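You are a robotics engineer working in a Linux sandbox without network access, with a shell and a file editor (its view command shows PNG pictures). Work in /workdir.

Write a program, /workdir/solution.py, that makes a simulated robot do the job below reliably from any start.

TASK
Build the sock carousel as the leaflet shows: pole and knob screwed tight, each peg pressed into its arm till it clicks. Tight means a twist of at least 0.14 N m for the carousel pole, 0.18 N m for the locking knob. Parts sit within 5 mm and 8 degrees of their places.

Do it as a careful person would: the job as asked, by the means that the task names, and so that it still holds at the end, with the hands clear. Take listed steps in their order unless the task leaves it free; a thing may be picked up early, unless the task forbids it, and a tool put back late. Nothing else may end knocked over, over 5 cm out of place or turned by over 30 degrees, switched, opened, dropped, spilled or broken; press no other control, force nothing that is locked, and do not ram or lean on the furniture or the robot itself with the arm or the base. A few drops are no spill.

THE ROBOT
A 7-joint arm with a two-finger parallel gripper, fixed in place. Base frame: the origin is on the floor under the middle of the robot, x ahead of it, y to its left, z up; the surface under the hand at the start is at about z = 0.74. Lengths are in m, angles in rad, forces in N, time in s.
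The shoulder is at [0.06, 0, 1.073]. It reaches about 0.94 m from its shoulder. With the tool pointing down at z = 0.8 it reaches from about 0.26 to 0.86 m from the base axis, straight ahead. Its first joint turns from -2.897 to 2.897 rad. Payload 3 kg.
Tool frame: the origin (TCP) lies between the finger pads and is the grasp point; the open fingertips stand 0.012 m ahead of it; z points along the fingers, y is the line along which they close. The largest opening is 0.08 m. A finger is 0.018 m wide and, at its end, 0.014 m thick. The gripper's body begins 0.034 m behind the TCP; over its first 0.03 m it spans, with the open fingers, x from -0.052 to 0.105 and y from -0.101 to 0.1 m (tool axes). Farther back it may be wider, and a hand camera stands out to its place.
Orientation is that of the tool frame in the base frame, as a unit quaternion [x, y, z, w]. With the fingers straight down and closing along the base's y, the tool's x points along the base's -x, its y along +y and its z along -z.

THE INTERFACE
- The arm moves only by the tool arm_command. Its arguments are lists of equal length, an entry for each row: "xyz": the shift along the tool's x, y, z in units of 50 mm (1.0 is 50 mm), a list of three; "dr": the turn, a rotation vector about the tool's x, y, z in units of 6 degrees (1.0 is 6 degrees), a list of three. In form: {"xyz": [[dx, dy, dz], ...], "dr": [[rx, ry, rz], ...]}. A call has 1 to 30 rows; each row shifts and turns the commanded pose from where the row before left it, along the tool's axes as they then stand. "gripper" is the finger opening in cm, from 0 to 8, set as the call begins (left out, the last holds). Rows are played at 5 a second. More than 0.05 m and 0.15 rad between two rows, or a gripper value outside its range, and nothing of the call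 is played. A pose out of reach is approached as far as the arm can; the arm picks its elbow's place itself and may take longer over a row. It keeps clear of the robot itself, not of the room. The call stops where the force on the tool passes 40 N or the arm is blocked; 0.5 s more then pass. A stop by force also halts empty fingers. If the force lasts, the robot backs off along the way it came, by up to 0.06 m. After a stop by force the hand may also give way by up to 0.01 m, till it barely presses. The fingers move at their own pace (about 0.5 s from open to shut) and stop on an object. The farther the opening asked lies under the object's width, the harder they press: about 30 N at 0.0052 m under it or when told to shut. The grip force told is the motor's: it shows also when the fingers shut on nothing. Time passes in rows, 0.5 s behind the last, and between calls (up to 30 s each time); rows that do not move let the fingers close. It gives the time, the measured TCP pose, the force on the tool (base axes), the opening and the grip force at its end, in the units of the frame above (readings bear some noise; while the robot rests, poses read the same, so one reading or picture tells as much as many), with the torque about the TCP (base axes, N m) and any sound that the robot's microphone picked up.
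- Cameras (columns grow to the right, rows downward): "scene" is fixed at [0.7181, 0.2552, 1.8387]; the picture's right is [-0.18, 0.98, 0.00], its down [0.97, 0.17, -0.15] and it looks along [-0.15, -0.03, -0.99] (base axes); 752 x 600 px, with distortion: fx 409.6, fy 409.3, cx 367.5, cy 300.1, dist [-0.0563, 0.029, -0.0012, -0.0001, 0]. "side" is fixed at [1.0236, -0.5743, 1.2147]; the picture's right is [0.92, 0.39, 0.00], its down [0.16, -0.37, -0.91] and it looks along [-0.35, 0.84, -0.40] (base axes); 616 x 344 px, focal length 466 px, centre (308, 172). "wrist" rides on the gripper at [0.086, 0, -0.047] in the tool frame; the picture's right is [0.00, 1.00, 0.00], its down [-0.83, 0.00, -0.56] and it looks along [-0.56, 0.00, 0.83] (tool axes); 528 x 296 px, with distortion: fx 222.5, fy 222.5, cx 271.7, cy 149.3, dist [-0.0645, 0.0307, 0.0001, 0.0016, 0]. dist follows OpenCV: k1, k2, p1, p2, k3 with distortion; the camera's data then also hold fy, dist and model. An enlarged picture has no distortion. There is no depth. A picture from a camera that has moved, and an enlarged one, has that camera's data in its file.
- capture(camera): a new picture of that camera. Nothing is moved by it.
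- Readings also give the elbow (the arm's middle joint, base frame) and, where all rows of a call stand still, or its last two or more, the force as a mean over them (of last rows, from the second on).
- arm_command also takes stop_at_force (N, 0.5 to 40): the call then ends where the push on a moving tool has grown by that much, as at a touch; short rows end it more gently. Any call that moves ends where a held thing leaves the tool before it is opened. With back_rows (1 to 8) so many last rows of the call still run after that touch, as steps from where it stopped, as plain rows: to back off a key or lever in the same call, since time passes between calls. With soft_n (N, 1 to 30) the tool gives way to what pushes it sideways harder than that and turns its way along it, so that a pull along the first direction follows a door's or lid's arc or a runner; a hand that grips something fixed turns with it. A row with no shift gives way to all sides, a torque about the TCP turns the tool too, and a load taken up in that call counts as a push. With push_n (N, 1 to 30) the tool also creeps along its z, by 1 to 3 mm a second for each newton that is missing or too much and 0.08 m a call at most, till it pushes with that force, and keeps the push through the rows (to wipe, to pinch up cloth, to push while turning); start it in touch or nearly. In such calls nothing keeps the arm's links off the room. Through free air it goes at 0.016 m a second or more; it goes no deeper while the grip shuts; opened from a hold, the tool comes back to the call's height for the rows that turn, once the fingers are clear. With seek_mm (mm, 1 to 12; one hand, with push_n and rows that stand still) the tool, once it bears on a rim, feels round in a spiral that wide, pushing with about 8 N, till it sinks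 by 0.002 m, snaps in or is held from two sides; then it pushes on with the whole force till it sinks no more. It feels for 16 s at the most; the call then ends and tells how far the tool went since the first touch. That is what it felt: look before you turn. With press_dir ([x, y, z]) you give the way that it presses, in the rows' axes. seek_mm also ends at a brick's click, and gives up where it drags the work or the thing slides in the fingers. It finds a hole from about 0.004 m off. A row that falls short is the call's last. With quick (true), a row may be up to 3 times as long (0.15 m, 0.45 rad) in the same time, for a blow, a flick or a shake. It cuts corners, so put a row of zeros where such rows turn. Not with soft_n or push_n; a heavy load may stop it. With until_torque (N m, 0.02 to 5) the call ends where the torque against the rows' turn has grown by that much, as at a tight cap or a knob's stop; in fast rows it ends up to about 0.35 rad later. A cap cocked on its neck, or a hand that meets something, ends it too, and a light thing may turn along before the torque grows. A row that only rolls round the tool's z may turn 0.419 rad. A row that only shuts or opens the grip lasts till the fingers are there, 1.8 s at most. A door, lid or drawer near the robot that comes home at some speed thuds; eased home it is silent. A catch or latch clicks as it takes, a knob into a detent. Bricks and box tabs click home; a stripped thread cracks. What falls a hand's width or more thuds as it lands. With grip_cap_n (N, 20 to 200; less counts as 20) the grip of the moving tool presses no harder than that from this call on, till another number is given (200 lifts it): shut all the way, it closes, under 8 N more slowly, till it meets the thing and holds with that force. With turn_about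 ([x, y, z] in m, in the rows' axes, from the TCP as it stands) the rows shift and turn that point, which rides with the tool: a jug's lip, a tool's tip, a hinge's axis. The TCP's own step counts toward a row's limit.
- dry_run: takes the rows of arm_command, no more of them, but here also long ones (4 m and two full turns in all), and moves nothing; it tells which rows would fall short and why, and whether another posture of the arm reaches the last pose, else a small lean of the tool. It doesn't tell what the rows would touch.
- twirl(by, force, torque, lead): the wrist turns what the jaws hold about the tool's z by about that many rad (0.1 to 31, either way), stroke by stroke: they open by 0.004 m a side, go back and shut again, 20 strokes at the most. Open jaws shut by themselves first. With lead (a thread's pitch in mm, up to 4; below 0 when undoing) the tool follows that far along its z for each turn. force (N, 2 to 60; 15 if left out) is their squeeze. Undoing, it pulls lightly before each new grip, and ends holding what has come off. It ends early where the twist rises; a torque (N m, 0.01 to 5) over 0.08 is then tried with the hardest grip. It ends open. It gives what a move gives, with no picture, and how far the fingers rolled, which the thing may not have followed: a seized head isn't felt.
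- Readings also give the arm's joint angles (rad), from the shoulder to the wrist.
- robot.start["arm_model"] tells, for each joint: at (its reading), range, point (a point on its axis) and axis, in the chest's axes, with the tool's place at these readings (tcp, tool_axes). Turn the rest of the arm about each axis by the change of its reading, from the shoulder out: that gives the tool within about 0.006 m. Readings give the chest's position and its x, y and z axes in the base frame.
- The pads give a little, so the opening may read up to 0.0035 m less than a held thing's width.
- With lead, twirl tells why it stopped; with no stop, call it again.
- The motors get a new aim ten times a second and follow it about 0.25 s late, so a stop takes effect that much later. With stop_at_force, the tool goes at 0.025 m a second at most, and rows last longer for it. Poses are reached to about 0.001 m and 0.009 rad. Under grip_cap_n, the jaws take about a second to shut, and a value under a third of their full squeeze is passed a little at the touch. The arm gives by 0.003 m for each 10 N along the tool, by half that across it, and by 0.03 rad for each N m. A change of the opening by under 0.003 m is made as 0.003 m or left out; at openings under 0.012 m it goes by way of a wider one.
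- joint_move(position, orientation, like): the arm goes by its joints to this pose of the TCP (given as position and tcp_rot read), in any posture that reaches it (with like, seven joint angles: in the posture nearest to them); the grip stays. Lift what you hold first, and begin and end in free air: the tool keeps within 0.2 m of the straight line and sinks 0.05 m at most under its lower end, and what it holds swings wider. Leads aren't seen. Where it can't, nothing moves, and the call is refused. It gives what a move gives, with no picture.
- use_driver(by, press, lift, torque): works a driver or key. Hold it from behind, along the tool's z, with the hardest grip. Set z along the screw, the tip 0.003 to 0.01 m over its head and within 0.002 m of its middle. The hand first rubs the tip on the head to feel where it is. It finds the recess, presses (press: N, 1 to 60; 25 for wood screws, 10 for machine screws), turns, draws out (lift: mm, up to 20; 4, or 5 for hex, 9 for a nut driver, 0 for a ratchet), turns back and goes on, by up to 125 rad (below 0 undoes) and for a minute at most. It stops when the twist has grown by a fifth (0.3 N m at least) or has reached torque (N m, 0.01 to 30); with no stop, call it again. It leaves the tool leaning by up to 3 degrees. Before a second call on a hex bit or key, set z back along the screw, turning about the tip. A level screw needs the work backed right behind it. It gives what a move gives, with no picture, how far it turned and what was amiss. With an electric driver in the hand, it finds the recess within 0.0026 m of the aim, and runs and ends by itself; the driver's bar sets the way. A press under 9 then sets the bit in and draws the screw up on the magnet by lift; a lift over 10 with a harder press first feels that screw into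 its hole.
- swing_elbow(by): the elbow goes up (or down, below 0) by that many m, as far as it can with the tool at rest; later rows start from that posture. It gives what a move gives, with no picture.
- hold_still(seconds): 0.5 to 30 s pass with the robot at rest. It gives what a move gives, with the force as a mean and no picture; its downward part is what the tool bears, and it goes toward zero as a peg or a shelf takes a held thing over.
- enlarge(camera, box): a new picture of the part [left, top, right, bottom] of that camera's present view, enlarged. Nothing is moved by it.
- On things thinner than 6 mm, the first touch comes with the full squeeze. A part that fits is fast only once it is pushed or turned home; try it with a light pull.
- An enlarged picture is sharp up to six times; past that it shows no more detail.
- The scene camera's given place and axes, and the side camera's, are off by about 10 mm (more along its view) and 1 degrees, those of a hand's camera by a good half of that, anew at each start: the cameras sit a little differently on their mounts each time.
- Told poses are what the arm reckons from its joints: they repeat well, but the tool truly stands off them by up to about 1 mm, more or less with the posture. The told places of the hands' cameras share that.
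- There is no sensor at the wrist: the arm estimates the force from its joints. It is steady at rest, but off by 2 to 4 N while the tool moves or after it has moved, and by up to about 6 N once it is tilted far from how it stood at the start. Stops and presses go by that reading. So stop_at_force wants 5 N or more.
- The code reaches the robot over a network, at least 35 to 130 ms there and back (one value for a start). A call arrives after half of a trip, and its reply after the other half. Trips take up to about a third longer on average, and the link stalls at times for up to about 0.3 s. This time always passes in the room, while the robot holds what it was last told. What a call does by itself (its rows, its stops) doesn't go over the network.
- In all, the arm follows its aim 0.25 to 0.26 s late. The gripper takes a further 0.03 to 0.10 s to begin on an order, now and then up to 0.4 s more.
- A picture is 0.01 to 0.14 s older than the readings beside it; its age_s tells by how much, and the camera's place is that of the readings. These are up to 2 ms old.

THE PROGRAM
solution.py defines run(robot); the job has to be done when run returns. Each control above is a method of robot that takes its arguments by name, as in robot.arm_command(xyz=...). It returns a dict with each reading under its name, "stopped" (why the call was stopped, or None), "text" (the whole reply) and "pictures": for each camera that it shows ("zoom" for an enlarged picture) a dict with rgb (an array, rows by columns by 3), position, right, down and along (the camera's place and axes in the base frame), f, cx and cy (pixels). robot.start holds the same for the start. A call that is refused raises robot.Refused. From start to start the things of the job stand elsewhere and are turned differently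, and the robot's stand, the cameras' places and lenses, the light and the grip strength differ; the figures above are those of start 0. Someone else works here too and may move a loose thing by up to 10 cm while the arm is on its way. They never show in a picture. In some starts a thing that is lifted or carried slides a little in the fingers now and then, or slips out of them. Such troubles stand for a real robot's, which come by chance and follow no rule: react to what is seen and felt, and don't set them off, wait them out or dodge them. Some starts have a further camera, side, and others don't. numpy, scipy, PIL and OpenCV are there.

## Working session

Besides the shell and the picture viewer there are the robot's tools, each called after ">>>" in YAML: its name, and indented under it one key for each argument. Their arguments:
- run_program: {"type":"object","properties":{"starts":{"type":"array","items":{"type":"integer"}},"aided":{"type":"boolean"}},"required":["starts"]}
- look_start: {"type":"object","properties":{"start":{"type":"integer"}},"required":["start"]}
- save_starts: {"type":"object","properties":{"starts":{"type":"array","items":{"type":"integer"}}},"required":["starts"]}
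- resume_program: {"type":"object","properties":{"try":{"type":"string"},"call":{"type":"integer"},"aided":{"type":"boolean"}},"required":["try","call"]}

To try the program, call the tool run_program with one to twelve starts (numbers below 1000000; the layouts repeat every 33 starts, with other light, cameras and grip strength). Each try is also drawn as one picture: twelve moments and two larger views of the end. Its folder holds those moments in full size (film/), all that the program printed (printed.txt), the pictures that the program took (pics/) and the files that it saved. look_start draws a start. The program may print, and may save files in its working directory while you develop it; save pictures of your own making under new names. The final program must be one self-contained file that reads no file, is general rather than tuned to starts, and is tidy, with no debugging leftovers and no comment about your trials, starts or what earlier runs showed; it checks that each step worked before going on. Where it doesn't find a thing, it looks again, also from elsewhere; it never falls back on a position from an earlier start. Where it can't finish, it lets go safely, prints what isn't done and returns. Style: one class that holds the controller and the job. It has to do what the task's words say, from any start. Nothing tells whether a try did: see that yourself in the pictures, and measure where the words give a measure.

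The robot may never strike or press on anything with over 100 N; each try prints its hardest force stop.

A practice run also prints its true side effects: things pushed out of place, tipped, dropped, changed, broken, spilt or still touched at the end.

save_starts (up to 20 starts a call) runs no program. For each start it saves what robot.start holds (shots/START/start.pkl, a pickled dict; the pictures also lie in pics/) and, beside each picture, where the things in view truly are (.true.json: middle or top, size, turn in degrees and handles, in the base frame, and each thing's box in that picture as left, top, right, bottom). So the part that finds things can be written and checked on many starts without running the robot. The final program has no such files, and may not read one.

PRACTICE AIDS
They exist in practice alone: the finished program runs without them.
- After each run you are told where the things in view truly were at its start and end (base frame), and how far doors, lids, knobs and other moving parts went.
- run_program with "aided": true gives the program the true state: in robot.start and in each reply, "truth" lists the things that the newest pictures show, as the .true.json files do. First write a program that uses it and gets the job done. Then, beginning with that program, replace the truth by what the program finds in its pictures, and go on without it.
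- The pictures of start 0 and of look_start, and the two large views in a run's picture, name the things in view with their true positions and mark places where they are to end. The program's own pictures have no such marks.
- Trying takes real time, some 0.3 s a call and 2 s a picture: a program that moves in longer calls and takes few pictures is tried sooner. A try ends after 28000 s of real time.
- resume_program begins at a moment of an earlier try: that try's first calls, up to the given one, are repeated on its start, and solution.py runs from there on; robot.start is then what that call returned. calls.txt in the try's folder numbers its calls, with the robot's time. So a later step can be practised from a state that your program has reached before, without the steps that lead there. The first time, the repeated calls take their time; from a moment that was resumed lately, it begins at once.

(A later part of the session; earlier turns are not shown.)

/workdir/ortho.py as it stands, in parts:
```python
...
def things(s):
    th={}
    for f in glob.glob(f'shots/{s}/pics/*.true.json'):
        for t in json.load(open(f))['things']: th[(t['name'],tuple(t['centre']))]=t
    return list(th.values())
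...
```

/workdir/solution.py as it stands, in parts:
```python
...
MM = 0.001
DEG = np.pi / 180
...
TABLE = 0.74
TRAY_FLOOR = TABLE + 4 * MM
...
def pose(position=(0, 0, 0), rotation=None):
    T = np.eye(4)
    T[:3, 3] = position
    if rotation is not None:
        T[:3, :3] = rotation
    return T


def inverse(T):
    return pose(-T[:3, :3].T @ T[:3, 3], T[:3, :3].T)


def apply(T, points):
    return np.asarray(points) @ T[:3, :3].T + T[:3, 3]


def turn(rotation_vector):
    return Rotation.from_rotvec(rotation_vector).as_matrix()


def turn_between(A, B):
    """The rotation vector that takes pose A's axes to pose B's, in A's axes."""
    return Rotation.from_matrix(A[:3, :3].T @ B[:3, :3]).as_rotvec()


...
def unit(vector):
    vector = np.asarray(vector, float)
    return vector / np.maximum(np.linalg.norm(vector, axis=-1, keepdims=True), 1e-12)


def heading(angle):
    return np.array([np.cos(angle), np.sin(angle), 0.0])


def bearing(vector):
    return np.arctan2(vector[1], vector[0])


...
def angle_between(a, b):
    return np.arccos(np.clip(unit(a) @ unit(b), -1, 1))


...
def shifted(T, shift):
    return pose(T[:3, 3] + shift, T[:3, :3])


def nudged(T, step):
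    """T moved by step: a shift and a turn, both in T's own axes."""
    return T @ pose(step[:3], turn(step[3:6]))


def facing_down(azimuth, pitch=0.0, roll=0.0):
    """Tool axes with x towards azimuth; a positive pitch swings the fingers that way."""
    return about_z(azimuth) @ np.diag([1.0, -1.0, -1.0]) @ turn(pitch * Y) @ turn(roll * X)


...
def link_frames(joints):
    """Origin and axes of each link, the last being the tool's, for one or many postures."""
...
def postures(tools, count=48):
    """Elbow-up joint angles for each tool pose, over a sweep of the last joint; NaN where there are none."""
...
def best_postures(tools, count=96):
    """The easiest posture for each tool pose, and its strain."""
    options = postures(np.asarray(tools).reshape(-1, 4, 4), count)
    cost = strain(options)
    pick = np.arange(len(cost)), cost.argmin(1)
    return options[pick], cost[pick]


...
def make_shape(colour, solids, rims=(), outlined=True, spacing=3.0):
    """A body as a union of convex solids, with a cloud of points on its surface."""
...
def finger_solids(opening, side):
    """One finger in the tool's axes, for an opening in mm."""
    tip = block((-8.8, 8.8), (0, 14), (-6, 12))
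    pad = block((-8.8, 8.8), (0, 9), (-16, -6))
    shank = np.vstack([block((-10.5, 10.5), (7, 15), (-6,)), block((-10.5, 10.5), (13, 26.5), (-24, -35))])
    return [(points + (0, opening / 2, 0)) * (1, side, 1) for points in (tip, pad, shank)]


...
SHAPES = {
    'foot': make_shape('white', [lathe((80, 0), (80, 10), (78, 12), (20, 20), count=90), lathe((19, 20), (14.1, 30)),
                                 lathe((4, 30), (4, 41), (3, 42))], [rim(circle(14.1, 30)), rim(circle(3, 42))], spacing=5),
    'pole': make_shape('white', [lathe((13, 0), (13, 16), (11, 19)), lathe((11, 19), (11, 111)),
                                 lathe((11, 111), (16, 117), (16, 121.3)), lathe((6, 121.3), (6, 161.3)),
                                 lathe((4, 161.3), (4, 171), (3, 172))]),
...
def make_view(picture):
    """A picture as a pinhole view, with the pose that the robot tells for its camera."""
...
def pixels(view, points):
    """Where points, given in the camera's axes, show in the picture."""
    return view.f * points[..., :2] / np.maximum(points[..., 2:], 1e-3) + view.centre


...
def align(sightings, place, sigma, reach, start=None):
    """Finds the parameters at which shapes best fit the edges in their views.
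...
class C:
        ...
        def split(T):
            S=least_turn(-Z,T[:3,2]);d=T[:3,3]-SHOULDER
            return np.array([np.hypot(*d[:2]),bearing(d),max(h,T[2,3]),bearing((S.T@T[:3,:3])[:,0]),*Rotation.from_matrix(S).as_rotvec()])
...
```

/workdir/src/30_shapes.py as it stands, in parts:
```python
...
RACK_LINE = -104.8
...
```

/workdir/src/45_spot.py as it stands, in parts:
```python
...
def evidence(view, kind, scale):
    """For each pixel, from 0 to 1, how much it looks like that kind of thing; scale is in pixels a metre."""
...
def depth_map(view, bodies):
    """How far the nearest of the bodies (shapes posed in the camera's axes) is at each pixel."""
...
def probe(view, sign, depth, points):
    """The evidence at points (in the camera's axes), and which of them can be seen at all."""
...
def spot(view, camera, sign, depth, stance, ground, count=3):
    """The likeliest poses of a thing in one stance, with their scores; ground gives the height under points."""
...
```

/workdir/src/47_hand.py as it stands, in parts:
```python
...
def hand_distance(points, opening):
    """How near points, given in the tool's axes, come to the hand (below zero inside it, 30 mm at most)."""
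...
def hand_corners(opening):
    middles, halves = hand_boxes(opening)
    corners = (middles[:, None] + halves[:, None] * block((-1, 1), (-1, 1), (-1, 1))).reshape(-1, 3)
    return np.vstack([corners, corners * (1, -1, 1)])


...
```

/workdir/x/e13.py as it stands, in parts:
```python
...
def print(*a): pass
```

```bash
cd /workdir; cat > src/50_robot.py <<'E'


# ---------------------------------------------------------------- the job

FIXTURES = ('peg tray', 'arm tray', 'leaflet', 'foot')
PART_COUNTS = {'hub': 1, 'knob': 1, 'peg': 5, 'arm': 5, 'pole': 1}
THREAD_PITCH = 1.25
# What each part goes onto, how far above that thing's origin it is let go, and how far it goes in before that.
SOCKETS = {'pole': ('foot', 35 * MM, 7 * MM), 'hub': ('pole', 121.3 * MM, 50.7 * MM), 'arm': ('hub', 5 * MM, 22 * MM),
           'knob': ('hub', 33.5 * MM, 17 * MM), 'peg': ('arm', -22 * MM, 32 * MM)}


class CarouselBuilder:
    """Drives the robot through the leaflet's steps. A step that goes wrong raises RuntimeError and is tried again."""

    def __init__(self, robot):
        self.robot = robot
        self.things = []
        self.held = None
        self.camera_error = np.eye(4)
        self.note(robot.start)
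        self.aim = self.tool
        self.wide = make_view(robot.start['pictures']['wrist'])
        self.mount = inverse(self.tool) @ self.wide.told

    # ------------------------------------------------------------ what is known

    def note(self, reply):
        self.reply = reply
        self.tool = pose(reply['position'], Rotation.from_quat(reply['tcp_rot']).as_matrix())
        self.joints = np.array(reply['joint angles'])
        if self.held:
            self.held.pose = self.tool @ self.held.in_hand
        return reply

    def known(self, kind, fitted=None):
        return [thing for thing in self.things if thing.kind == kind and fitted in (None, thing.fitted)]

    @staticmethod
    def middle(thing):
        return apply(thing.pose, SHAPES[thing.kind].cloud.mean(0))

    def ground(self, points):
        """The height of the table, a tray's floor or the foot under points; infinite out of the workspace."""
        distance = np.linalg.norm(points[:, :2], axis=1)
        height = np.where((distance > 0.22) & (distance < 1.25), TABLE, np.inf)
        for tray in self.known('arm tray') + self.known('peg tray'):
            inside = np.abs(apply(inverse(tray.pose), points)[:, :2]) < SHAPES[tray.kind].corners.max(0)[:2]
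            height[inside.all(1)] = TRAY_FLOOR
        for foot in self.known('foot'):
            distance = np.linalg.norm(points[:, :2] - foot.pose[:2, 3], axis=1)
            height = np.where(distance < 0.08, TABLE + np.interp(distance, (0.02, 0.08), (0.02, 0.012)), height)
        return height

    def obstacles(self, things=None):
        clouds = [apply(thing.pose, SHAPES[thing.kind].cloud)
                  for thing in (self.things if things is None else things) if thing is not self.held]
        return cKDTree(np.vstack(clouds + [np.zeros((1, 3))]))

    def room(self, tool, opening, obstacles, joints=None):
        """The least gap between the hand (and, given the joints, the arm) and the obstacles."""
        near = obstacles.data[obstacles.query_ball_point(apply(tool, (0, 0, -0.09)), 0.19)].reshape(-1, 3)
        gap = hand_distance(apply(inverse(tool), near), opening)
        if joints is not None:
            frames = link_frames(joints)
            balls = np.linspace(frames[3][0], frames[5][0], 5)
            gap = min(gap, obstacles.query(balls)[0].min() - 0.09, balls[:, 2].min() - TABLE - 0.1)
        return gap

    def above_ground(self, tools, points):
        """For each tool pose, the height over the ground of the lowest of the points that ride with it."""
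        placed = points @ tools[:, :3, :3].transpose(0, 2, 1) + tools[:, None, :3, 3]
        ground = np.minimum(self.ground(placed.reshape(-1, 3)), TABLE + 0.02).reshape(placed.shape[:2])
        return (placed[..., 2] - ground).min(1)

    # ------------------------------------------------------------ moving

    def command(self, shifts=((0, 0, 0),), turns=((0, 0, 0),), **options):
        reply = self.robot.arm_command(xyz=(np.array(shifts) / 0.05).tolist(), dr=(np.array(turns) / (6 * DEG)).tolist(), **options)
        self.note(reply)
        if reply['stopped'] or 'push_n' in options:
            self.aim = self.tool
        if self.held and reply['opening'] < 2.5 * MM:
            lost, self.held = self.held, None
            self.things.remove(lost)
            raise RuntimeError(f'the {lost.kind} is not in the fingers')
        return reply

    def follow(self, path, step=0.045, swing=0.14, **options):
        """Plays straight moves through the poses. Returns whether the last was reached without a stop."""
        shifts, turns, start = [], [], self.aim
        for goal in path:
            shift, spin = goal[:3, 3] - start[:3, 3], turn_between(start, goal)
            count = int(max(np.linalg.norm(shift) / step, np.linalg.norm(spin) / swing)) + 1
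            shifts += [shift @ start[:3, :3] @ turn(spin * k / count) / count for k in range(count)]
            turns += [spin / count] * count
            start = goal
        self.aim = start
        for k in range(0, len(shifts), 30):
            if self.command(shifts[k:k + 30], turns[k:k + 30], **options)['stopped']:
                return False
        if np.linalg.norm(self.tool[:3, 3] - start[:3, 3]) > 8 * MM or np.linalg.norm(turn_between(self.tool, start)) > 3 * DEG:
            self.aim = self.tool
            return False
        return True

    def move(self, *path, **options):
        if not self.follow(path, **options):
            raise RuntimeError('the hand was stopped on its way')

    def settle(self, goal):
        """Moves to goal and takes out what the arm's friction leaves of the way."""
        self.move(goal)
        for _ in range(3):
            miss = goal[:3, 3] - self.tool[:3, 3]
            if np.linalg.norm(miss[:2]) < 0.25 * MM:
                break
            self.move(shifted(self.aim, miss * (1, 1, 0)))

    def grip(self, opening):
        self.command(gripper=100 * min(opening, 0.08))

    def route(self, goal, height):
        """A way to goal that crosses over at no less than height, as tool poses with their postures."""
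        ends = [shifted(T, max(0, height - T[2, 3]) * Z) for T in (self.aim, goal)]
        (first, last), costs = best_postures(ends)
        if np.isinf(costs[1]):
            return None
        options = postures(ends[0][None], 200)[0]
        first = options[np.nanargmin(np.nan_to_num(((options - self.joints) ** 2).sum(1), nan=99))]
        if np.isnan(first).any():
            return None
        count = int(np.abs(last - first).max() / 0.06) + 2
        sweep = np.linspace(first, last, count)
        way = [(pose(p, R), q) for p, R, q in zip(*link_frames(sweep)[-1], sweep)]
        rises = [[(shifted(T, lift * Z), None) for lift in np.arange(0, height - T[2, 3], 0.02)] for T in (self.aim, goal)]
        return rises[0] + way + rises[1][::-1] + [(goal, None)]

    def travel(self, goal):
        """Goes to goal by the lowest way that keeps the hand, the arm and what is held clear of everything."""
        self.raise_elbow()
        obstacles, opening, best = self.obstacles(), self.reply['opening'], None
        load = apply(self.held.in_hand, SHAPES[self.held.kind].cloud[::8]) if self.held else np.zeros((1, 3))
        for height in TABLE + np.array([0, 0.12, 0.18, 0.24, 0.3, 0.36, 0.44]):
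            way = self.route(goal, height)
            if way is None:
                continue
            tools = np.array([T for T, _ in way])
            gaps = np.array([min(self.room(T, opening, obstacles, q), obstacles.query(apply(T, load))[0].min()) for T, q in way])
            gaps = np.minimum(gaps, self.above_ground(tools, np.vstack([load, hand_corners(opening)])) / 1.5)
            across = np.array([q is not None for _, q in way])
            away = np.linalg.norm(tools[:, None, :3, 3] - tools[[0, -1], :3, 3], axis=2)
            wanted = np.minimum(np.where(across, 0.025, 0.004), (gaps[[0, -1]] - 1.5 * MM + 0.3 * away).min(1))
            lack = (wanted - gaps).max()
            if best is None or lack < best[0]:
                best = lack, tools, across
            if lack <= 0:
                break
        if best is None or best[0] > 15 * MM:
            raise RuntimeError('there is no free way for the hand')
        _, tools, across = best
        crossing = tools[across]
        if self.follow([crossing[0], *self.thinned(crossing), goal]):
            return
        if self.reply['stopped'] and 'force' in self.reply['stopped']:
            raise RuntimeError('the hand met something')
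        self.follow([shifted(self.aim, max(0, TABLE + 0.4 - self.aim[2, 3]) * Z)])
        self.jump(shifted(goal, max(0, TABLE + 0.38 - goal[2, 3]) * Z))
        self.move(goal)

    @staticmethod
    def thinned(path):
        """As few of the poses as keep each step within about one row."""
        kept = [path[0]]
        for here, after in zip(path[1:-1], path[2:]):
            if np.linalg.norm(after[:3, 3] - kept[-1][:3, 3]) > 0.044 or np.linalg.norm(turn_between(kept[-1], after)) > 0.135:
                kept.append(here)
        return kept[1:] + [path[-1]]

    def jump(self, goal):
        joints, cost = best_postures(goal)
        if np.isinf(cost[0]):
            raise RuntimeError('that pose is out of reach')
        self.note(self.robot.joint_move(position=goal[:3, 3].tolist(), like=joints[0].tolist(),
                                        orientation=Rotation.from_matrix(goal[:3, :3]).as_quat().tolist()))
        self.aim = goal

    def raise_elbow(self):
        """Brings the elbow back up where turning the wrist has swung it out."""
        if abs(self.joints[2] - best_postures(self.aim)[0][0, 2]) > 0.7:
            self.note(self.robot.swing_elbow(by=0.3))

    # ------------------------------------------------------------ seeing

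    def look(self, target, half_width):
        """An enlarged picture from the wrist camera that shows about half_width to each side of target."""
        seen, size = apply(inverse(self.tool @ self.mount @ self.camera_error), target), self.wide.size
        half = np.clip(self.wide.f * half_width / max(seen[2], 0.01) * size / size[1], size / 12, size / 2)
        centre = np.clip(pixels(self.wide, seen), half, size - half)
        reply = self.robot.enlarge(camera='wrist', box=[int(edge) for edge in (*(centre - half), *(centre + half))])
        view = make_view(reply['pictures']['zoom'])
        opening = self.reply['opening'] / MM
        view.fingers = make_shape('black', finger_solids(opening, 1) + finger_solids(opening, -1), spacing=50)
        return view

    def camera(self, view):
        return view.told @ self.camera_error

    def bodies(self, view, things):
        """The fingers and the things as shapes posed in the camera's axes."""
        into = inverse(self.camera(view))
        return [(view.fingers, inverse(self.mount @ self.camera_error))] + [(SHAPES[t.kind], into @ t.pose) for t in things]

    def view_from(self, target, distance, direction=-Z):
        """Takes the camera to where it sees target from about that distance and along about that direction."""
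        sight, tools, costs = self.mount[:3, :3] @ unit((0, -0.08, 1)), [], []
        for azimuth, pitch, part in itertools.product(np.arange(0, 360, 20) * DEG, np.arange(-10, 65, 10) * DEG, (1, 0.85, 1.2)):
            axes = facing_down(azimuth, pitch)
            tools.append(pose(target - axes @ (part * distance * sight + self.mount[:3, 3]), axes))
            costs.append(3 * angle_between(axes @ sight, direction) ** 2 + 0.3 * (part != 1)
                         + 0.08 * np.linalg.norm(turn_between(self.aim, tools[-1])) ** 2)
        joints, strains = best_postures(tools, 48)
        costs, obstacles = 2 * strains + costs, self.obstacles()
        costs[self.above_ground(np.array(tools), hand_corners(0.08)) < 0.04] = np.inf
        for k in np.argsort(costs)[:np.isfinite(costs).sum()]:
            if self.room(tools[k], self.reply['opening'], obstacles, joints[k]) > 0.02:
                return self.travel(tools[k])
        raise RuntimeError('there is no place to look from')

    def fit(self, thing, views, shift, tilt, spin, reach, frame=None):
        """Fits a thing's pose to its edges; it may move by about shift and turn by tilt and spin in frame's axes."""
        frame = pose(self.middle(thing)) if frame is None else frame
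        others = [other for other in self.things if other is not thing]
        cameras, rest = [inverse(self.camera(view)) for view in views], inverse(frame) @ thing.pose
        result = align([(SHAPES[thing.kind], view, self.bodies(view, others)) for view in views],
                       lambda x: [camera @ nudged(frame, x) @ rest for camera in cameras],
                       [*np.broadcast_to(shift, 3) * MM, *np.broadcast_to(tilt, 2) * DEG, spin * DEG], reach * MM)
        result.pose = nudged(frame, result.values) @ rest
        return result

    def fit_resting(self, thing, views, slack=4):
        """Fits a thing that stands or lies somewhere, known to about slack mm."""
        if thing.kind in FIXTURES:
            return self.fit(thing, views, (slack, slack, 0.1), 0.01, 0.01 if thing.kind == 'foot' else 0.4 * slack, 2 * slack)
        if thing.pose[2, 2] < 0.9:
            return self.fit(thing, views, (slack, slack, 3), 3 if thing.kind == 'pole' else 7, 2 * slack, 1.5 * slack)
        spin = {'hub': 25, 'arm': slack, 'peg': 30}.get(thing.kind, 0.01)
        return self.fit(thing, views, (slack, slack, 1), 1, spin, 1.5 * slack)

    def support(self, view, thing, sign, depth):
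        """Which share of a thing is in sight, and how much of that has its colour."""
        stance = STANCES[thing.kind][0]
        points = apply(inverse(self.camera(view)) @ thing.pose @ inverse(stance.rest), stance.inner)
        found, seen = probe(view, sign, depth, points)
        return seen.mean(), found.sum() / max(seen.sum(), 1)

    def observe(self, view, kinds=tuple(PART_COUNTS)):
        """Forgets the loose things that the view shows to be gone, and adds those that it finds."""
        camera = self.camera(view)
        scale = view.f * max(-camera[2, 2], 0.4) / (camera[2, 3] - TABLE)
        signs = {kind: evidence(view, kind, scale) for kind in kinds}
        depth = depth_map(view, self.bodies(view, [t for t in self.things if t.kind in FIXTURES or t.fitted]))
        loose = [thing for thing in self.things if thing.kind in kinds and thing.kind not in FIXTURES and not thing.fitted]
        for thing in sorted(loose, key=lambda t: -self.middle(t)[2]):
            share, coloured = self.support(view, thing, signs[thing.kind], depth)
            if share > 0.4 and coloured < 0.3 and thing is not self.held:
                self.things.remove(thing)
            else:
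                depth = self.covered(view, depth, thing)
        while True:
            wanted = [kind for kind in kinds if len(self.known(kind)) < PART_COUNTS.get(kind, 1)]
            thing = next(filter(None, (self.discover(view, group, signs, depth) for group in self.look_alikes(wanted))), None)
            if not thing:
                return
            self.things.append(thing)
            depth = self.covered(view, depth, thing)

    @staticmethod
    def look_alikes(kinds):
        trays = [kind for kind in kinds if 'tray' in kind]
        return [trays] * bool(trays) + [[kind] for kind in kinds if kind not in trays]

    def covered(self, view, depth, thing):
        """The depth map with one more thing in it; a part's own pixels count for nothing else."""
        own = depth_map(view, self.bodies(view, [thing])[1:])
        return np.minimum(depth, own) if thing.kind in FIXTURES else np.where(own < np.minimum(depth + 0.02, 9), 0, depth)

    def discover(self, view, kinds, signs, depth):
        """The thing of one of these kinds that best explains what is left unexplained in the view, if any does."""
        camera, guesses, best = self.camera(view), [], None
        for kind in kinds:
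            for stance in STANCES[kind]:
                guesses += [(score, kind, T) for score, T in spot(view, camera, signs[kind] * (depth > 0), depth, stance, self.ground)]
        for tray in self.known('peg tray') if 'peg' in kinds else ():
            for x in range(-100, 101, 50):
                peg = Record(kind='peg', pose=tray.pose @ pose(np.array([x, RACK_LINE, 7]) * MM))
                share, coloured = self.support(view, peg, signs['peg'], depth)
                guesses.append((coloured * (share > 0.15), 'peg', peg.pose))
        guesses.sort(key=lambda guess: -guess[0])
        for score, kind, T in guesses[:4]:
            if score < max(0.4, guesses[0][0] - 0.25):
                break
            thing = Record(kind=kind, pose=T, fitted=False, views=[view], failures=0)
            result = self.fit_resting(thing, [view], 8 if kind in FIXTURES else 3)
            thing.pose = result.pose
            share, coloured = self.support(view, thing, signs[kind], depth)
            thing.merit = score + result.match
            sound = result.match > 0.4 and result.count > 8 and coloured > 0.45 and share > (0.8 if kind in FIXTURES else 0.15)
            if sound and (best is None or thing.merit > best.merit):
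                best = thing
        return best
E
cat > x/dev.py <<'E'


# ---- development wrapper (not part of the final program)
import pickle,time,copy
np.set_printoptions(precision=4,suppress=True,linewidth=170)
_dbg=open('debug.txt','w')
def dbg(*a): print(*a,file=_dbg,flush=True)
class Dev(CarouselBuilder):
    def __init__(self,robot):
        self.log=[];self.calls=0;self.truth=robot.start.get('truth')
        super().__init__(robot)
    def note(self,r):
        super().note(r)
        if r.get('truth'): self.truth=r['truth']
        known=('time_s','position','tcp_rot','wrist_','opening','grasp_force','joint','elbow','chest','mean force')
        extra=[l[:110] for l in r['text'].split('\n') if l and not l.startswith(known)]
        dbg('   .',r['time_s'],np.round(np.array(r['position'])*1e3,1),'F',r['wrist_force'],'Mz',r['wrist_torque'][2],'o',r['opening'],'q',np.round(self.joints,1).tolist(),*extra)
        return r
    def look(self,target,half):
        v=super().look(target,half);v.n=len(self.log);v.fits=[]
        self.log.append(dict(view=v,error=self.camera_error,tool=self.tool,truth=self.truth,things=[(t.kind,t.pose) for t in self.things]));dbg('look',v.n);return v
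    def fit(self,thing,views,*a,**k):
        r=super().fit(thing,views,*a,**k)
        dbg('  fit',thing.kind,[v.n for v in views],'match %.2f n %d'%(r.match,r.count),np.round(r.values[:3]*1e3,1),np.round(r.values[3:]/DEG,1),'at',np.round(r.pose[:3,3]*1e3,1))
        views[-1].fits.append((thing.kind,inverse(self.camera(views[-1]))@r.pose,r.match));return r
    def save(self):
        for e in self.log: e['view']=copy.copy(e['view']);e['view'].smooth=None
        pickle.dump(self.log,open('log.pkl','wb'))
def _trace(name):
    f=getattr(Dev,name)
    def g(self,*a,**k):
        dbg('>',name,*[x.kind if hasattr(x,'kind') else x for x in a if isinstance(x,(str,int,float)) or hasattr(x,'kind')]);t=time.process_time()
        try: return f(self,*a,**k)
        except RuntimeError as e: dbg('!',name,e);raise
        finally:
            if time.process_time()-t>3: dbg('<',name,'cpu %.1f'%(time.process_time()-t))
    setattr(Dev,name,g)
for _n in 'travel jump view_from observe survey calibrate search pick place stage insert screw_pole tighten_pole screw_knob press_peg turn_hub back_off plan fit_part check_carousel'.split():
    if hasattr(Dev,_n): _trace(_n)
E
cat > x/s1.py <<'E'
def run(robot):
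    c=Dev(robot)
    try:
        T=robot.start['truth'];b0=bearing(c.tool[:3,3])
        for d in (0,35,-35):
            P=.72*heading(b0+d*DEG)+TABLE*Z
            if d==0: c.move(shifted(c.aim,(1.18-c.aim[2,3])*Z))
            c.view_from(P,.6,unit(heading(b0+d*DEG)*.6-Z));c.look(P,1)
    finally: c.save()
E
cat > mk.sh <<'E'
#!/bin/bash
cd /workdir; cat src/[0-8]*.py x/dev.py "$@" > solution.py
E
./mk.sh x/s1.py; python3 -c "import solution"; rm -f debug.txt
```

```text
(no output)
```

>>> run_program:
  starts: [0,1,2,3,4,5,6,7,8,9,10,11]
  aided: true

```text
start 0: the program ran to its end; ended at 12 s after 7 calls; force stops 0; side effects: none; picture: runs/021_start0/film.png
truly, at the start (base frame, m): weighted carousel foot middle [0.609, 0.243, 0.761], turned -83.0 degrees; slotted hub middle [0.846, 0.159, 0.764], turned 114.0 degrees; carousel arm middle [0.318, 0.336, 0.755], turned -30.0 degrees; carousel arm middle [0.346, 0.384, 0.755], turned -30.0 degrees; carousel arm middle [0.374, 0.433, 0.755], turned -30.0 degrees; carousel arm middle [0.403, 0.481, 0.755], turned -30.0 degrees; carousel arm middle [0.431, 0.529, 0.755], turned -30.0 degrees; carousel pole middle [0.923, 0.125, 0.759], turned -148.0 degrees; locking knob middle [0.859, 0.041, 0.76], turned -36.0 degrees; swivel peg middle [0.717, 0.033, 0.777], turned -36.0 degrees; swivel peg middle [0.758, 0.003, 0.777], turned -36.0 degrees; swivel peg middle [0.916, 0.002, 0.752], turned -105.0 degrees; swivel peg middle [0.865, -0.028, 0.752], turned 61.0 degrees; swivel peg middle [0.947, 0.05, 0.752], turned -22.0 degrees; green arm tray middle [0.374, 0.433, 0.746], turned -30.0 degrees
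truly, at the end (base frame, m): weighted carousel foot middle [0.609, 0.243, 0.761], turned -83.0 degrees; slotted hub middle [0.846, 0.159, 0.764], turned 114.0 degrees; carousel arm middle [0.318, 0.336, 0.755], turned -30.0 degrees; carousel arm middle [0.346, 0.384, 0.755], turned -30.0 degrees; carousel arm middle [0.374, 0.433, 0.755], turned -30.0 degrees; carousel arm middle [0.403, 0.481, 0.755], turned -30.0 degrees; carousel arm middle [0.431, 0.529, 0.755], turned -30.0 degrees; carousel pole middle [0.923, 0.125, 0.759], turned -148.0 degrees; locking knob middle [0.859, 0.041, 0.76], turned -36.0 degrees; swivel peg middle [0.717, 0.033, 0.777], turned -36.0 degrees; swivel peg middle [0.758, 0.003, 0.777], turned -36.0 degrees; swivel peg middle [0.916, 0.002, 0.752], turned -105.0 degrees; swivel peg middle [0.865, -0.028, 0.752], turned 61.0 degrees; swivel peg middle [0.947, 0.05, 0.752], turned -22.0 degrees

start 1: the program ran to its end; ended at 16 s after 7 calls; force stops 0; side effects: none; picture: runs/021_start1/film.png
truly, at the start (base frame, m): weighted carousel foot middle [0.304, 0.587, 0.761], turned 112.0 degrees; slotted hub middle [0.569, 0.587, 0.764], turned -36.0 degrees; carousel arm middle [0.002, 0.473, 0.755], turned -14.0 degrees; carousel arm middle [0.016, 0.528, 0.755], turned -14.0 degrees; carousel arm middle [0.029, 0.582, 0.755], turned -14.0 degrees; carousel arm middle [0.043, 0.636, 0.755], turned -14.0 degrees; carousel arm middle [0.057, 0.691, 0.755], turned -14.0 degrees; carousel pole middle [0.663, 0.561, 0.759], turned -149.0 degrees; locking knob middle [0.629, 0.5, 0.76], turned -17.0 degrees; swivel peg middle [0.498, 0.446, 0.777], turned -17.0 degrees; swivel peg middle [0.546, 0.431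, 0.777], turned -17.0 degrees; swivel peg middle [0.703, 0.483, 0.752], turned 169.0 degrees; swivel peg middle [0.594, 0.453, 0.753], turned 96.0 degrees; swivel peg middle [0.604, 0.4, 0.753], turned 45.0 degrees; green arm tray middle [0.029, 0.582, 0.746], turned -14.0 degrees
truly, at the end (base frame, m): weighted carousel foot middle [0.304, 0.587, 0.761], turned 112.0 degrees; slotted hub middle [0.569, 0.587, 0.764], turned -36.0 degrees; carousel arm middle [0.002, 0.473, 0.755], turned -14.0 degrees; carousel arm middle [0.016, 0.528, 0.755], turned -14.0 degrees; carousel arm middle [0.029, 0.582, 0.755], turned -14.0 degrees; carousel arm middle [0.043, 0.636, 0.755], turned -14.0 degrees; carousel arm middle [0.057, 0.691, 0.755], turned -14.0 degrees; carousel pole middle [0.663, 0.561, 0.759], turned -149.0 degrees; locking knob middle [0.629, 0.5, 0.76], turned -17.0 degrees; swivel peg middle [0.498, 0.446, 0.777], turned -17.0 degrees; swivel peg middle [0.546, 0.431, 0.777], turned -17.0 degrees; swivel peg middle [0.703, 0.483, 0.752], turned 169.0 degrees; swivel peg middle [0.594, 0.453, 0.753], turned 96.0 degrees; swivel peg middle [0.604, 0.4, 0.753], turned 45.0 degrees

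start 2: the program ran to its end; ended at 12 s after 7 calls; force stops 0; side effects: none; picture: runs/021_start2/film.png
truly, at the start (base frame, m): weighted carousel foot middle [0.344, 0.492, 0.761], turned -91.0 degrees; slotted hub middle [0.526, 0.572, 0.76], turned -24.0 degrees; carousel arm middle [0.053, 0.414, 0.755], turned -3.0 degrees; carousel arm middle [0.056, 0.47, 0.755], turned -3.0 degrees; carousel arm middle [0.059, 0.525, 0.755], turned -3.0 degrees; carousel arm middle [0.062, 0.581, 0.755], turned -3.0 degrees; carousel arm middle [0.064, 0.637, 0.755], turned -3.0 degrees; carousel pole middle [0.733, 0.461, 0.759], turned 150.0 degrees; locking knob middle [0.779, 0.391, 0.76], turned -101.0 degrees; swivel peg middle [0.573, 0.322, 0.777], turned -9.0 degrees; swivel peg middle [0.622, 0.314, 0.777], turned -9.0 degrees; swivel peg middle [0.708, 0.413, 0.752], turned 24.0 degrees; swivel peg middle [0.752, 0.338, 0.752], turned 2.0 degrees; swivel peg middle [0.702, 0.352, 0.752], turned 34.0 degrees; green arm tray middle [0.059, 0.525, 0.746], turned -3.0 degrees
truly, at the end (base frame, m): weighted carousel foot middle [0.344, 0.492, 0.761], turned -91.0 degrees; slotted hub middle [0.526, 0.572, 0.76], turned -24.0 degrees; carousel arm middle [0.053, 0.414, 0.755], turned -3.0 degrees; carousel arm middle [0.056, 0.47, 0.755], turned -3.0 degrees; carousel arm middle [0.059, 0.525, 0.755], turned -3.0 degrees; carousel arm middle [0.062, 0.581, 0.755], turned -3.0 degrees; carousel arm middle [0.064, 0.637, 0.755], turned -3.0 degrees; carousel pole middle [0.733, 0.461, 0.759], turned 150.0 degrees; locking knob middle [0.779, 0.391, 0.76], turned -101.0 degrees; swivel peg middle [0.573, 0.322, 0.777], turned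 -9.0 degrees; swivel peg middle [0.622, 0.314, 0.777], turned -9.0 degrees; swivel peg middle [0.708, 0.413, 0.752], turned 24.0 degrees; swivel peg middle [0.752, 0.338, 0.752], turned 2.0 degrees; swivel peg middle [0.702, 0.352, 0.752], turned 34.0 degrees

start 3: the program ran to its end; ended at 12 s after 7 calls; force stops 0; side effects: none; picture: runs/021_start3/film.png
truly, at the start (base frame, m): weighted carousel foot middle [0.442, 0.372, 0.761], turned 133.0 degrees; slotted hub middle [0.669, 0.248, 0.764], turned -50.0 degrees; carousel arm middle [0.212, 0.47, 0.755], turned -33.0 degrees; carousel arm middle [0.242, 0.517, 0.755], turned -33.0 degrees; carousel arm middle [0.273, 0.563, 0.755], turned -33.0 degrees; carousel arm middle [0.304, 0.61, 0.755], turned -33.0 degrees; carousel arm middle [0.334, 0.657, 0.755], turned -33.0 degrees; carousel pole middle [0.743, 0.141, 0.759], turned 96.0 degrees; locking knob middle [0.631, 0.138, 0.76], turned -50.0 degrees; swivel peg middle [0.491, 0.164, 0.777], turned -50.0 degrees; swivel peg middle [0.524, 0.126, 0.777], turned -50.0 degrees; swivel peg middle [0.685, 0.178, 0.752], turned 118.0 degrees; swivel peg middle [0.63, 0.063, 0.752], turned 122.0 degrees; swivel peg middle [0.665, 0.057, 0.753], turned 154.0 degrees; green peg tray middle [0.636, 0.155, 0.767], turned -50.0 degrees
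truly, at the end (base frame, m): weighted carousel foot middle [0.442, 0.372, 0.761], turned 133.0 degrees; slotted hub middle [0.669, 0.248, 0.764], turned -50.0 degrees; carousel arm middle [0.212, 0.47, 0.755], turned -33.0 degrees; carousel arm middle [0.242, 0.517, 0.755], turned -33.0 degrees; carousel arm middle [0.273, 0.563, 0.755], turned -33.0 degrees; carousel arm middle [0.304, 0.61, 0.755], turned -33.0 degrees; carousel arm middle [0.334, 0.657, 0.755], turned -33.0 degrees; carousel pole middle [0.743, 0.141, 0.759], turned 96.0 degrees; locking knob middle [0.631, 0.138, 0.76], turned -50.0 degrees; swivel peg middle [0.491, 0.164, 0.777], turned -50.0 degrees; swivel peg middle [0.524, 0.126, 0.777], turned -50.0 degrees; swivel peg middle [0.685, 0.178, 0.752], turned 118.0 degrees; swivel peg middle [0.63, 0.063, 0.752], turned 122.0 degrees; swivel peg middle [0.665, 0.057, 0.753], turned 154.0 degrees

start 4: the program crashed; ended at 11 s after 6 calls; force stops 0; side effects: none; picture: runs/021_start4/film.png
truly, at the start (base frame, m): weighted carousel foot middle [0.479, 0.314, 0.761], turned -95.0 degrees; slotted hub middle [0.684, 0.193, 0.764], turned 63.0 degrees; carousel arm middle [0.146, 0.358, 0.755], turned -40.0 degrees; carousel arm middle [0.182, 0.401, 0.755], turned -40.0 degrees; carousel arm middle [0.218, 0.444, 0.755], turned -40.0 degrees; carousel arm middle [0.254, 0.487, 0.755], turned -40.0 degrees; carousel arm middle [0.29, 0.529, 0.755], turned -40.0 degrees; carousel pole middle [0.745, 0.12, 0.759], turned 38.0 degrees; locking knob middle [0.655, 0.078, 0.76], turned -113.0 degrees; swivel peg middle [0.524, 0.094, 0.777], turned -33.0 degrees; swivel peg middle [0.566, 0.067, 0.777], turned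 -33.0 degrees; swivel peg middle [0.731, -0.016, 0.76], turned -128.0 degrees; swivel peg middle [0.687, 0.004, 0.752], turned -72.0 degrees; swivel peg middle [0.757, 0.025, 0.759], turned -138.0 degrees; green arm tray middle [0.218, 0.444, 0.746], turned -40.0 degrees
truly, at the end (base frame, m): weighted carousel foot middle [0.479, 0.314, 0.761], turned -95.0 degrees; slotted hub middle [0.684, 0.193, 0.764], turned 63.0 degrees; carousel arm middle [0.146, 0.358, 0.755], turned -40.0 degrees; carousel arm middle [0.182, 0.401, 0.755], turned -40.0 degrees; carousel arm middle [0.218, 0.444, 0.755], turned -40.0 degrees; carousel arm middle [0.254, 0.487, 0.755], turned -40.0 degrees; carousel arm middle [0.29, 0.529, 0.755], turned -40.0 degrees; carousel pole middle [0.745, 0.12, 0.759], turned 38.0 degrees; locking knob middle [0.655, 0.078, 0.76], turned -113.0 degrees; swivel peg middle [0.524, 0.094, 0.777], turned -33.0 degrees; swivel peg middle [0.566, 0.067, 0.777], turned -33.0 degrees; swivel peg middle [0.731, -0.016, 0.76], turned -128.0 degrees; swivel peg middle [0.687, 0.004, 0.752], turned -72.0 degrees; swivel peg middle [0.757, 0.025, 0.759], turned -138.0 degrees
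Traceback (most recent call last):
  File "solution.py", line 1009, in run
    c.view_from(P,.6,unit(heading(b0+d*DEG)*.6-Z));c.look(P,1)
    ~~~~~~~~~~~^^^^^^^^^^^^^^^^^^^^^^^^^^^^^^^^^^^
  File "solution.py", line 995, in g
    try: return f(self,*a,**k)
                ~^^^^^^^^^^^^^
  File "solution.py", line 878, in view_from
    return self.travel(tools[k])
           ~~~~~~~~~~~^^^^^^^^^^
  File "solution.py", line 995, in g
    try: return f(self,*a,**k)
                ~^^^^^^^^^^^^^
  File "solution.py", line 819, in travel
    self.jump(shifted(goal, max(0, TABLE + 0.38 - goal[2, 3]) * Z))
    ~~~~~~~~~^^^^^^^^^^^^^^^^^^^^^^^^^^^^^^^^^^^^^^^^^^^^^^^^^^^^^^
  File "solution.py", line 995, in g
    try: return f(self,*a,**k)
                ~^^^^^^^^^^^^^
  File "solution.py", line 835, in jump
    self.note(self.robot.joint_move(position=goal[:3, 3].tolist(), like=joints[0].tolist(),
              ~~~~~~~~~~~~~~~~~~~~~^^^^^^^^^^^^^^^^^^^^^^^^^^^^^^^^^^^^^^^^^^^^^^^^^^^^^^^^
Refused: it found no way there; nothing moved

start 5: the program ran to its end; ended at 12 s after 7 calls; force stops 0; side effects: none; picture: runs/021_start5/film.png
truly, at the start (base frame, m): weighted carousel foot middle [0.581, 0.304, 0.761], turned 55.0 degrees; slotted hub middle [0.809, 0.149, 0.764], turned 135.0 degrees; carousel arm middle [0.287, 0.369, 0.755], turned -22.0 degrees; carousel arm middle [0.309, 0.421, 0.755], turned -22.0 degrees; carousel arm middle [0.33, 0.473, 0.755], turned -22.0 degrees; carousel arm middle [0.351, 0.525, 0.755], turned -22.0 degrees; carousel arm middle [0.372, 0.577, 0.755], turned -22.0 degrees; carousel pole middle [0.961, 0.075, 0.83], turned -132.0 degrees; locking knob middle [0.893, 0.032, 0.76], turned -71.0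 degrees; swivel peg middle [0.689, 0.048, 0.777], turned -38.0 degrees; swivel peg middle [0.729, 0.017, 0.777], turned -38.0 degrees; swivel peg middle [0.84, -0.023, 0.752], turned 147.0 degrees; swivel peg middle [0.794, 0.035, 0.752], turned 61.0 degrees; swivel peg middle [0.839, -0.075, 0.752], turned 95.0 degrees; green peg tray middle [0.833, 0.07, 0.767], turned -38.0 degrees
truly, at the end (base frame, m): weighted carousel foot middle [0.581, 0.304, 0.761], turned 55.0 degrees; slotted hub middle [0.809, 0.149, 0.764], turned 135.0 degrees; carousel arm middle [0.287, 0.369, 0.755], turned -22.0 degrees; carousel arm middle [0.309, 0.421, 0.755], turned -22.0 degrees; carousel arm middle [0.33, 0.473, 0.755], turned -22.0 degrees; carousel arm middle [0.351, 0.525, 0.755], turned -22.0 degrees; carousel arm middle [0.372, 0.577, 0.755], turned -22.0 degrees; carousel pole middle [0.961, 0.075, 0.83], turned -132.0 degrees; locking knob middle [0.893, 0.032, 0.76], turned -71.0 degrees; swivel peg middle [0.689, 0.048, 0.777], turned -38.0 degrees; swivel peg middle [0.729, 0.017, 0.777], turned -38.0 degrees; swivel peg middle [0.84, -0.023, 0.752], turned 147.0 degrees; swivel peg middle [0.794, 0.035, 0.752], turned 61.0 degrees; swivel peg middle [0.839, -0.075, 0.752], turned 95.0 degrees

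start 6: the program ran to its end; ended at 12 s after 7 calls; force stops 0; side effects: none; picture: runs/021_start6/film.png
truly, at the start (base frame, m): weighted carousel foot middle [0.366, 0.599, 0.761], turned 174.0 degrees; slotted hub middle [0.569, 0.588, 0.764], turned 87.0 degrees; carousel arm middle [0.035, 0.498, 0.755], turned -19.0 degrees; carousel arm middle [0.054, 0.551, 0.755], turned -19.0 degrees; carousel arm middle [0.072, 0.604, 0.755], turned -19.0 degrees; carousel arm middle [0.09, 0.657, 0.755], turned -19.0 degrees; carousel arm middle [0.108, 0.71, 0.755], turned -19.0 degrees; carousel pole middle [0.613, 0.479, 0.759], turned -173.0 degrees; locking knob middle [0.697, 0.436, 0.76], turned -101.0 degrees; swivel peg middle [0.498, 0.424, 0.777], turned -15.0 degrees; swivel peg middle [0.546, 0.411, 0.777], turned -15.0 degrees; swivel peg middle [0.733, 0.505, 0.756], turned 165.0 degrees; swivel peg middle [0.676, 0.565, 0.752], turned -104.0 degrees; swivel peg middle [0.618, 0.524, 0.752], turned 77.0 degrees; green peg tray middle [0.621, 0.5, 0.767], turned -15.0 degrees
truly, at the end (base frame, m): weighted carousel foot middle [0.366, 0.599, 0.761], turned 174.0 degrees; slotted hub middle [0.569, 0.588, 0.764], turned 87.0 degrees; carousel arm middle [0.035, 0.498, 0.755], turned -19.0 degrees; carousel arm middle [0.054, 0.551, 0.755], turned -19.0 degrees; carousel arm middle [0.072, 0.604, 0.755], turned -19.0 degrees; carousel arm middle [0.09, 0.657, 0.755], turned -19.0 degrees; carousel arm middle [0.108, 0.71, 0.755], turned -19.0 degrees; carousel pole middle [0.613, 0.479, 0.759], turned -173.0 degrees; locking knob middle [0.697, 0.436, 0.76], turned -101.0 degrees; swivel peg middle [0.498, 0.424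, 0.777], turned -15.0 degrees; swivel peg middle [0.546, 0.411, 0.777], turned -15.0 degrees; swivel peg middle [0.733, 0.505, 0.756], turned 165.0 degrees; swivel peg middle [0.676, 0.565, 0.752], turned -104.0 degrees; swivel peg middle [0.618, 0.524, 0.752], turned 77.0 degrees

start 7: the program ran to its end; ended at 13 s after 7 calls; force stops 0; side effects: none; picture: runs/021_start7/film.png
truly, at the start (base frame, m): weighted carousel foot middle [0.484, 0.411, 0.761], turned 4.0 degrees; slotted hub middle [0.716, 0.292, 0.764], turned 85.0 degrees; carousel arm middle [0.179, 0.394, 0.755], turned -33.0 degrees; carousel arm middle [0.21, 0.441, 0.755], turned -33.0 degrees; carousel arm middle [0.24, 0.488, 0.755], turned -33.0 degrees; carousel arm middle [0.271, 0.535, 0.755], turned -33.0 degrees; carousel arm middle [0.302, 0.582, 0.755], turned -33.0 degrees; carousel pole middle [0.843, 0.233, 0.83], turned -36.0 degrees; locking knob middle [0.755, 0.176, 0.76], turned 33.0 degrees; swivel peg middle [0.585, 0.167, 0.777], turned -36.0 degrees; swivel peg middle [0.625, 0.137, 0.777], turned -36.0 degrees; swivel peg middle [0.802, 0.121, 0.752], turned -144.0 degrees; swivel peg middle [0.84, 0.172, 0.752], turned -141.0 degrees; swivel peg middle [0.72, 0.039, 0.752], turned -35.0 degrees; green arm tray middle [0.24, 0.488, 0.746], turned -33.0 degrees
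truly, at the end (base frame, m): weighted carousel foot middle [0.484, 0.411, 0.761], turned 4.0 degrees; slotted hub middle [0.716, 0.292, 0.764], turned 85.0 degrees; carousel arm middle [0.179, 0.394, 0.755], turned -33.0 degrees; carousel arm middle [0.21, 0.441, 0.755], turned -33.0 degrees; carousel arm middle [0.24, 0.488, 0.755], turned -33.0 degrees; carousel arm middle [0.271, 0.535, 0.755], turned -33.0 degrees; carousel arm middle [0.302, 0.582, 0.755], turned -33.0 degrees; carousel pole middle [0.843, 0.233, 0.83], turned -36.0 degrees; locking knob middle [0.755, 0.176, 0.76], turned 33.0 degrees; swivel peg middle [0.585, 0.167, 0.777], turned -36.0 degrees; swivel peg middle [0.625, 0.137, 0.777], turned -36.0 degrees; swivel peg middle [0.802, 0.121, 0.752], turned -144.0 degrees; swivel peg middle [0.84, 0.172, 0.752], turned -141.0 degrees; swivel peg middle [0.72, 0.039, 0.752], turned -35.0 degrees

start 8: the program ran to its end; ended at 11 s after 7 calls; force stops 0; side effects: none; picture: runs/021_start8/film.png
truly, at the start (base frame, m): weighted carousel foot middle [0.51, 0.287, 0.761], turned 120.0 degrees; slotted hub middle [0.723, 0.342, 0.76], turned -131.0 degrees; carousel arm middle [0.164, 0.362, 0.755], turned -52.0 degrees; carousel arm middle [0.208, 0.397, 0.755], turned -52.0 degrees; carousel arm middle [0.251, 0.432, 0.755], turned -52.0 degrees; carousel arm middle [0.295, 0.467, 0.755], turned -52.0 degrees; carousel arm middle [0.339, 0.501, 0.755], turned -52.0 degrees; carousel pole middle [0.886, 0.16, 0.83], turned -33.0 degrees; locking knob middle [0.752, 0.097, 0.76], turned -108.0 degrees; swivel peg middle [0.632, 0.079, 0.777], turned -33.0 degrees; swivel peg middle [0.675, 0.052, 0.777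], turned -33.0 degrees; swivel peg middle [0.856, 0.059, 0.752], turned -115.0 degrees; swivel peg middle [0.839, 0.014, 0.753], turned 54.0 degrees; swivel peg middle [0.82, 0.136, 0.752], turned 121.0 degrees
truly, at the end (base frame, m): weighted carousel foot middle [0.51, 0.287, 0.761], turned 120.0 degrees; slotted hub middle [0.723, 0.342, 0.76], turned -131.0 degrees; carousel arm middle [0.164, 0.362, 0.755], turned -52.0 degrees; carousel arm middle [0.208, 0.397, 0.755], turned -52.0 degrees; carousel arm middle [0.251, 0.432, 0.755], turned -52.0 degrees; carousel arm middle [0.295, 0.467, 0.755], turned -52.0 degrees; carousel arm middle [0.339, 0.501, 0.755], turned -52.0 degrees; carousel pole middle [0.886, 0.16, 0.83], turned -33.0 degrees; locking knob middle [0.752, 0.097, 0.76], turned -108.0 degrees; swivel peg middle [0.632, 0.079, 0.777], turned -33.0 degrees; swivel peg middle [0.675, 0.052, 0.777], turned -33.0 degrees; swivel peg middle [0.856, 0.059, 0.752], turned -115.0 degrees; swivel peg middle [0.839, 0.014, 0.753], turned 54.0 degrees; swivel peg middle [0.82, 0.136, 0.752], turned 121.0 degrees

start 9: the program ran to its end; ended at 14 s after 7 calls; force stops 0; side effects: none; picture: runs/021_start9/film.png
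truly, at the start (base frame, m): weighted carousel foot middle [0.386, 0.582, 0.761], turned -85.0 degrees; slotted hub middle [0.57, 0.478, 0.764], turned -22.0 degrees; carousel arm middle [0.091, 0.582, 0.755], turned -7.0 degrees; carousel arm middle [0.099, 0.638, 0.755], turned -7.0 degrees; carousel arm middle [0.106, 0.694, 0.755], turned -7.0 degrees; carousel arm middle [0.113, 0.749, 0.755], turned -7.0 degrees; carousel arm middle [0.12, 0.805, 0.755], turned -7.0 degrees; carousel pole middle [0.669, 0.361, 0.759], turned -83.0 degrees; locking knob middle [0.565, 0.38, 0.76], turned 61.0 degrees; swivel peg middle [0.453, 0.321, 0.777], turned -22.0 degrees; swivel peg middle [0.499, 0.302, 0.777], turned -22.0 degrees; swivel peg middle [0.557, 0.301, 0.752], turned -22.0 degrees; swivel peg middle [0.768, 0.388, 0.749], turned 129.0 degrees; swivel peg middle [0.669, 0.427, 0.752], turned -34.0 degrees; green arm tray middle [0.106, 0.694, 0.746], turned -7.0 degrees
truly, at the end (base frame, m): weighted carousel foot middle [0.386, 0.582, 0.761], turned -85.0 degrees; slotted hub middle [0.57, 0.478, 0.764], turned -22.0 degrees; carousel arm middle [0.091, 0.582, 0.755], turned -7.0 degrees; carousel arm middle [0.099, 0.638, 0.755], turned -7.0 degrees; carousel arm middle [0.106, 0.694, 0.755], turned -7.0 degrees; carousel arm middle [0.113, 0.749, 0.755], turned -7.0 degrees; carousel arm middle [0.12, 0.805, 0.755], turned -7.0 degrees; carousel pole middle [0.669, 0.361, 0.759], turned -83.0 degrees; locking knob middle [0.565, 0.38, 0.76], turned 61.0 degrees; swivel peg middle [0.453, 0.321, 0.777], turned -22.0 degrees; swivel peg middle [0.499, 0.302, 0.777], turned -22.0 degrees; swivel peg middle [0.557, 0.301, 0.752], turned -22.0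 degrees; swivel peg middle [0.768, 0.388, 0.749], turned 129.0 degrees; swivel peg middle [0.669, 0.427, 0.752], turned -34.0 degrees

start 10: the program ran to its end; ended at 12 s after 7 calls; force stops 0; side effects: none; picture: runs/021_start10/film.png
truly, at the start (base frame, m): weighted carousel foot middle [0.633, 0.331, 0.761], turned -121.0 degrees; slotted hub middle [0.864, 0.213, 0.764], turned -99.0 degrees; carousel arm middle [0.349, 0.476, 0.755], turned -53.0 degrees; carousel arm middle [0.394, 0.509, 0.755], turned -53.0 degrees; carousel arm middle [0.439, 0.542, 0.755], turned -53.0 degrees; carousel arm middle [0.484, 0.576, 0.755], turned -53.0 degrees; carousel arm middle [0.529, 0.609, 0.755], turned -53.0 degrees; carousel pole middle [0.918, 0.074, 0.759], turned 80.0 degrees; locking knob middle [0.809, 0.089, 0.76], turned -139.0 degrees; swivel peg middle [0.687, 0.112, 0.777], turned -57.0 degrees; swivel peg middle [0.714, 0.07, 0.777], turned -57.0 degrees; swivel peg middle [0.845, -0.036, 0.756], turned 117.0 degrees; swivel peg middle [0.768, -0.014, 0.777], turned -57.0 degrees; swivel peg middle [0.86, 0.025, 0.752], turned 99.0 degrees; green arm tray middle [0.439, 0.542, 0.746], turned -53.0 degrees
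truly, at the end (base frame, m): weighted carousel foot middle [0.633, 0.331, 0.761], turned -121.0 degrees; slotted hub middle [0.864, 0.213, 0.764], turned -99.0 degrees; carousel arm middle [0.349, 0.476, 0.755], turned -53.0 degrees; carousel arm middle [0.394, 0.509, 0.755], turned -53.0 degrees; carousel arm middle [0.439, 0.542, 0.755], turned -53.0 degrees; carousel arm middle [0.484, 0.576, 0.755], turned -53.0 degrees; carousel arm middle [0.529, 0.609, 0.755], turned -53.0 degrees; carousel pole middle [0.918, 0.074, 0.759], turned 80.0 degrees; locking knob middle [0.809, 0.089, 0.76], turned -139.0 degrees; swivel peg middle [0.687, 0.112, 0.777], turned -57.0 degrees; swivel peg middle [0.714, 0.07, 0.777], turned -57.0 degrees; swivel peg middle [0.845, -0.036, 0.756], turned 117.0 degrees; swivel peg middle [0.768, -0.014, 0.777], turned -57.0 degrees; swivel peg middle [0.86, 0.025, 0.752], turned 99.0 degrees

start 11: the program ran to its end; ended at 11 s after 7 calls; force stops 0; side effects: none; picture: runs/021_start11/film.png
truly, at the start (base frame, m): weighted carousel foot middle [0.469, 0.413, 0.761], turned -177.0 degrees; slotted hub middle [0.719, 0.306, 0.764], turned -113.0 degrees; carousel arm middle [0.162, 0.455, 0.755], turned -26.0 degrees; carousel arm middle [0.186, 0.505, 0.755], turned -26.0 degrees; carousel arm middle [0.211, 0.556, 0.755], turned -26.0 degrees; carousel arm middle [0.235, 0.606, 0.755], turned -26.0 degrees; carousel arm middle [0.259, 0.657, 0.755], turned -26.0 degrees; carousel pole middle [0.845, 0.197, 0.83], turned -8.0 degrees; locking knob middle [0.704, 0.1, 0.76], turned 51.0 degrees; swivel peg middle [0.581, 0.135, 0.777], turned -27.0 degrees; swivel peg middle [0.626, 0.113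, 0.777], turned -27.0 degrees; swivel peg middle [0.77, 0.097, 0.753], turned 20.0 degrees; swivel peg middle [0.807, 0.227, 0.752], turned 172.0 degrees; swivel peg middle [0.775, 0.198, 0.752], turned -2.0 degrees; green arm tray middle [0.211, 0.556, 0.746], turned -26.0 degrees
truly, at the end (base frame, m): weighted carousel foot middle [0.469, 0.413, 0.761], turned -177.0 degrees; slotted hub middle [0.719, 0.306, 0.764], turned -113.0 degrees; carousel arm middle [0.162, 0.455, 0.755], turned -26.0 degrees; carousel arm middle [0.186, 0.505, 0.755], turned -26.0 degrees; carousel arm middle [0.211, 0.556, 0.755], turned -26.0 degrees; carousel arm middle [0.235, 0.606, 0.755], turned -26.0 degrees; carousel arm middle [0.259, 0.657, 0.755], turned -26.0 degrees; carousel pole middle [0.845, 0.197, 0.83], turned -8.0 degrees; locking knob middle [0.704, 0.1, 0.76], turned 51.0 degrees; swivel peg middle [0.581, 0.135, 0.777], turned -27.0 degrees; swivel peg middle [0.626, 0.113, 0.777], turned -27.0 degrees; swivel peg middle [0.77, 0.097, 0.753], turned 20.0 degrees; swivel peg middle [0.807, 0.227, 0.752], turned 172.0 degrees; swivel peg middle [0.775, 0.198, 0.752], turned -2.0 degrees
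```

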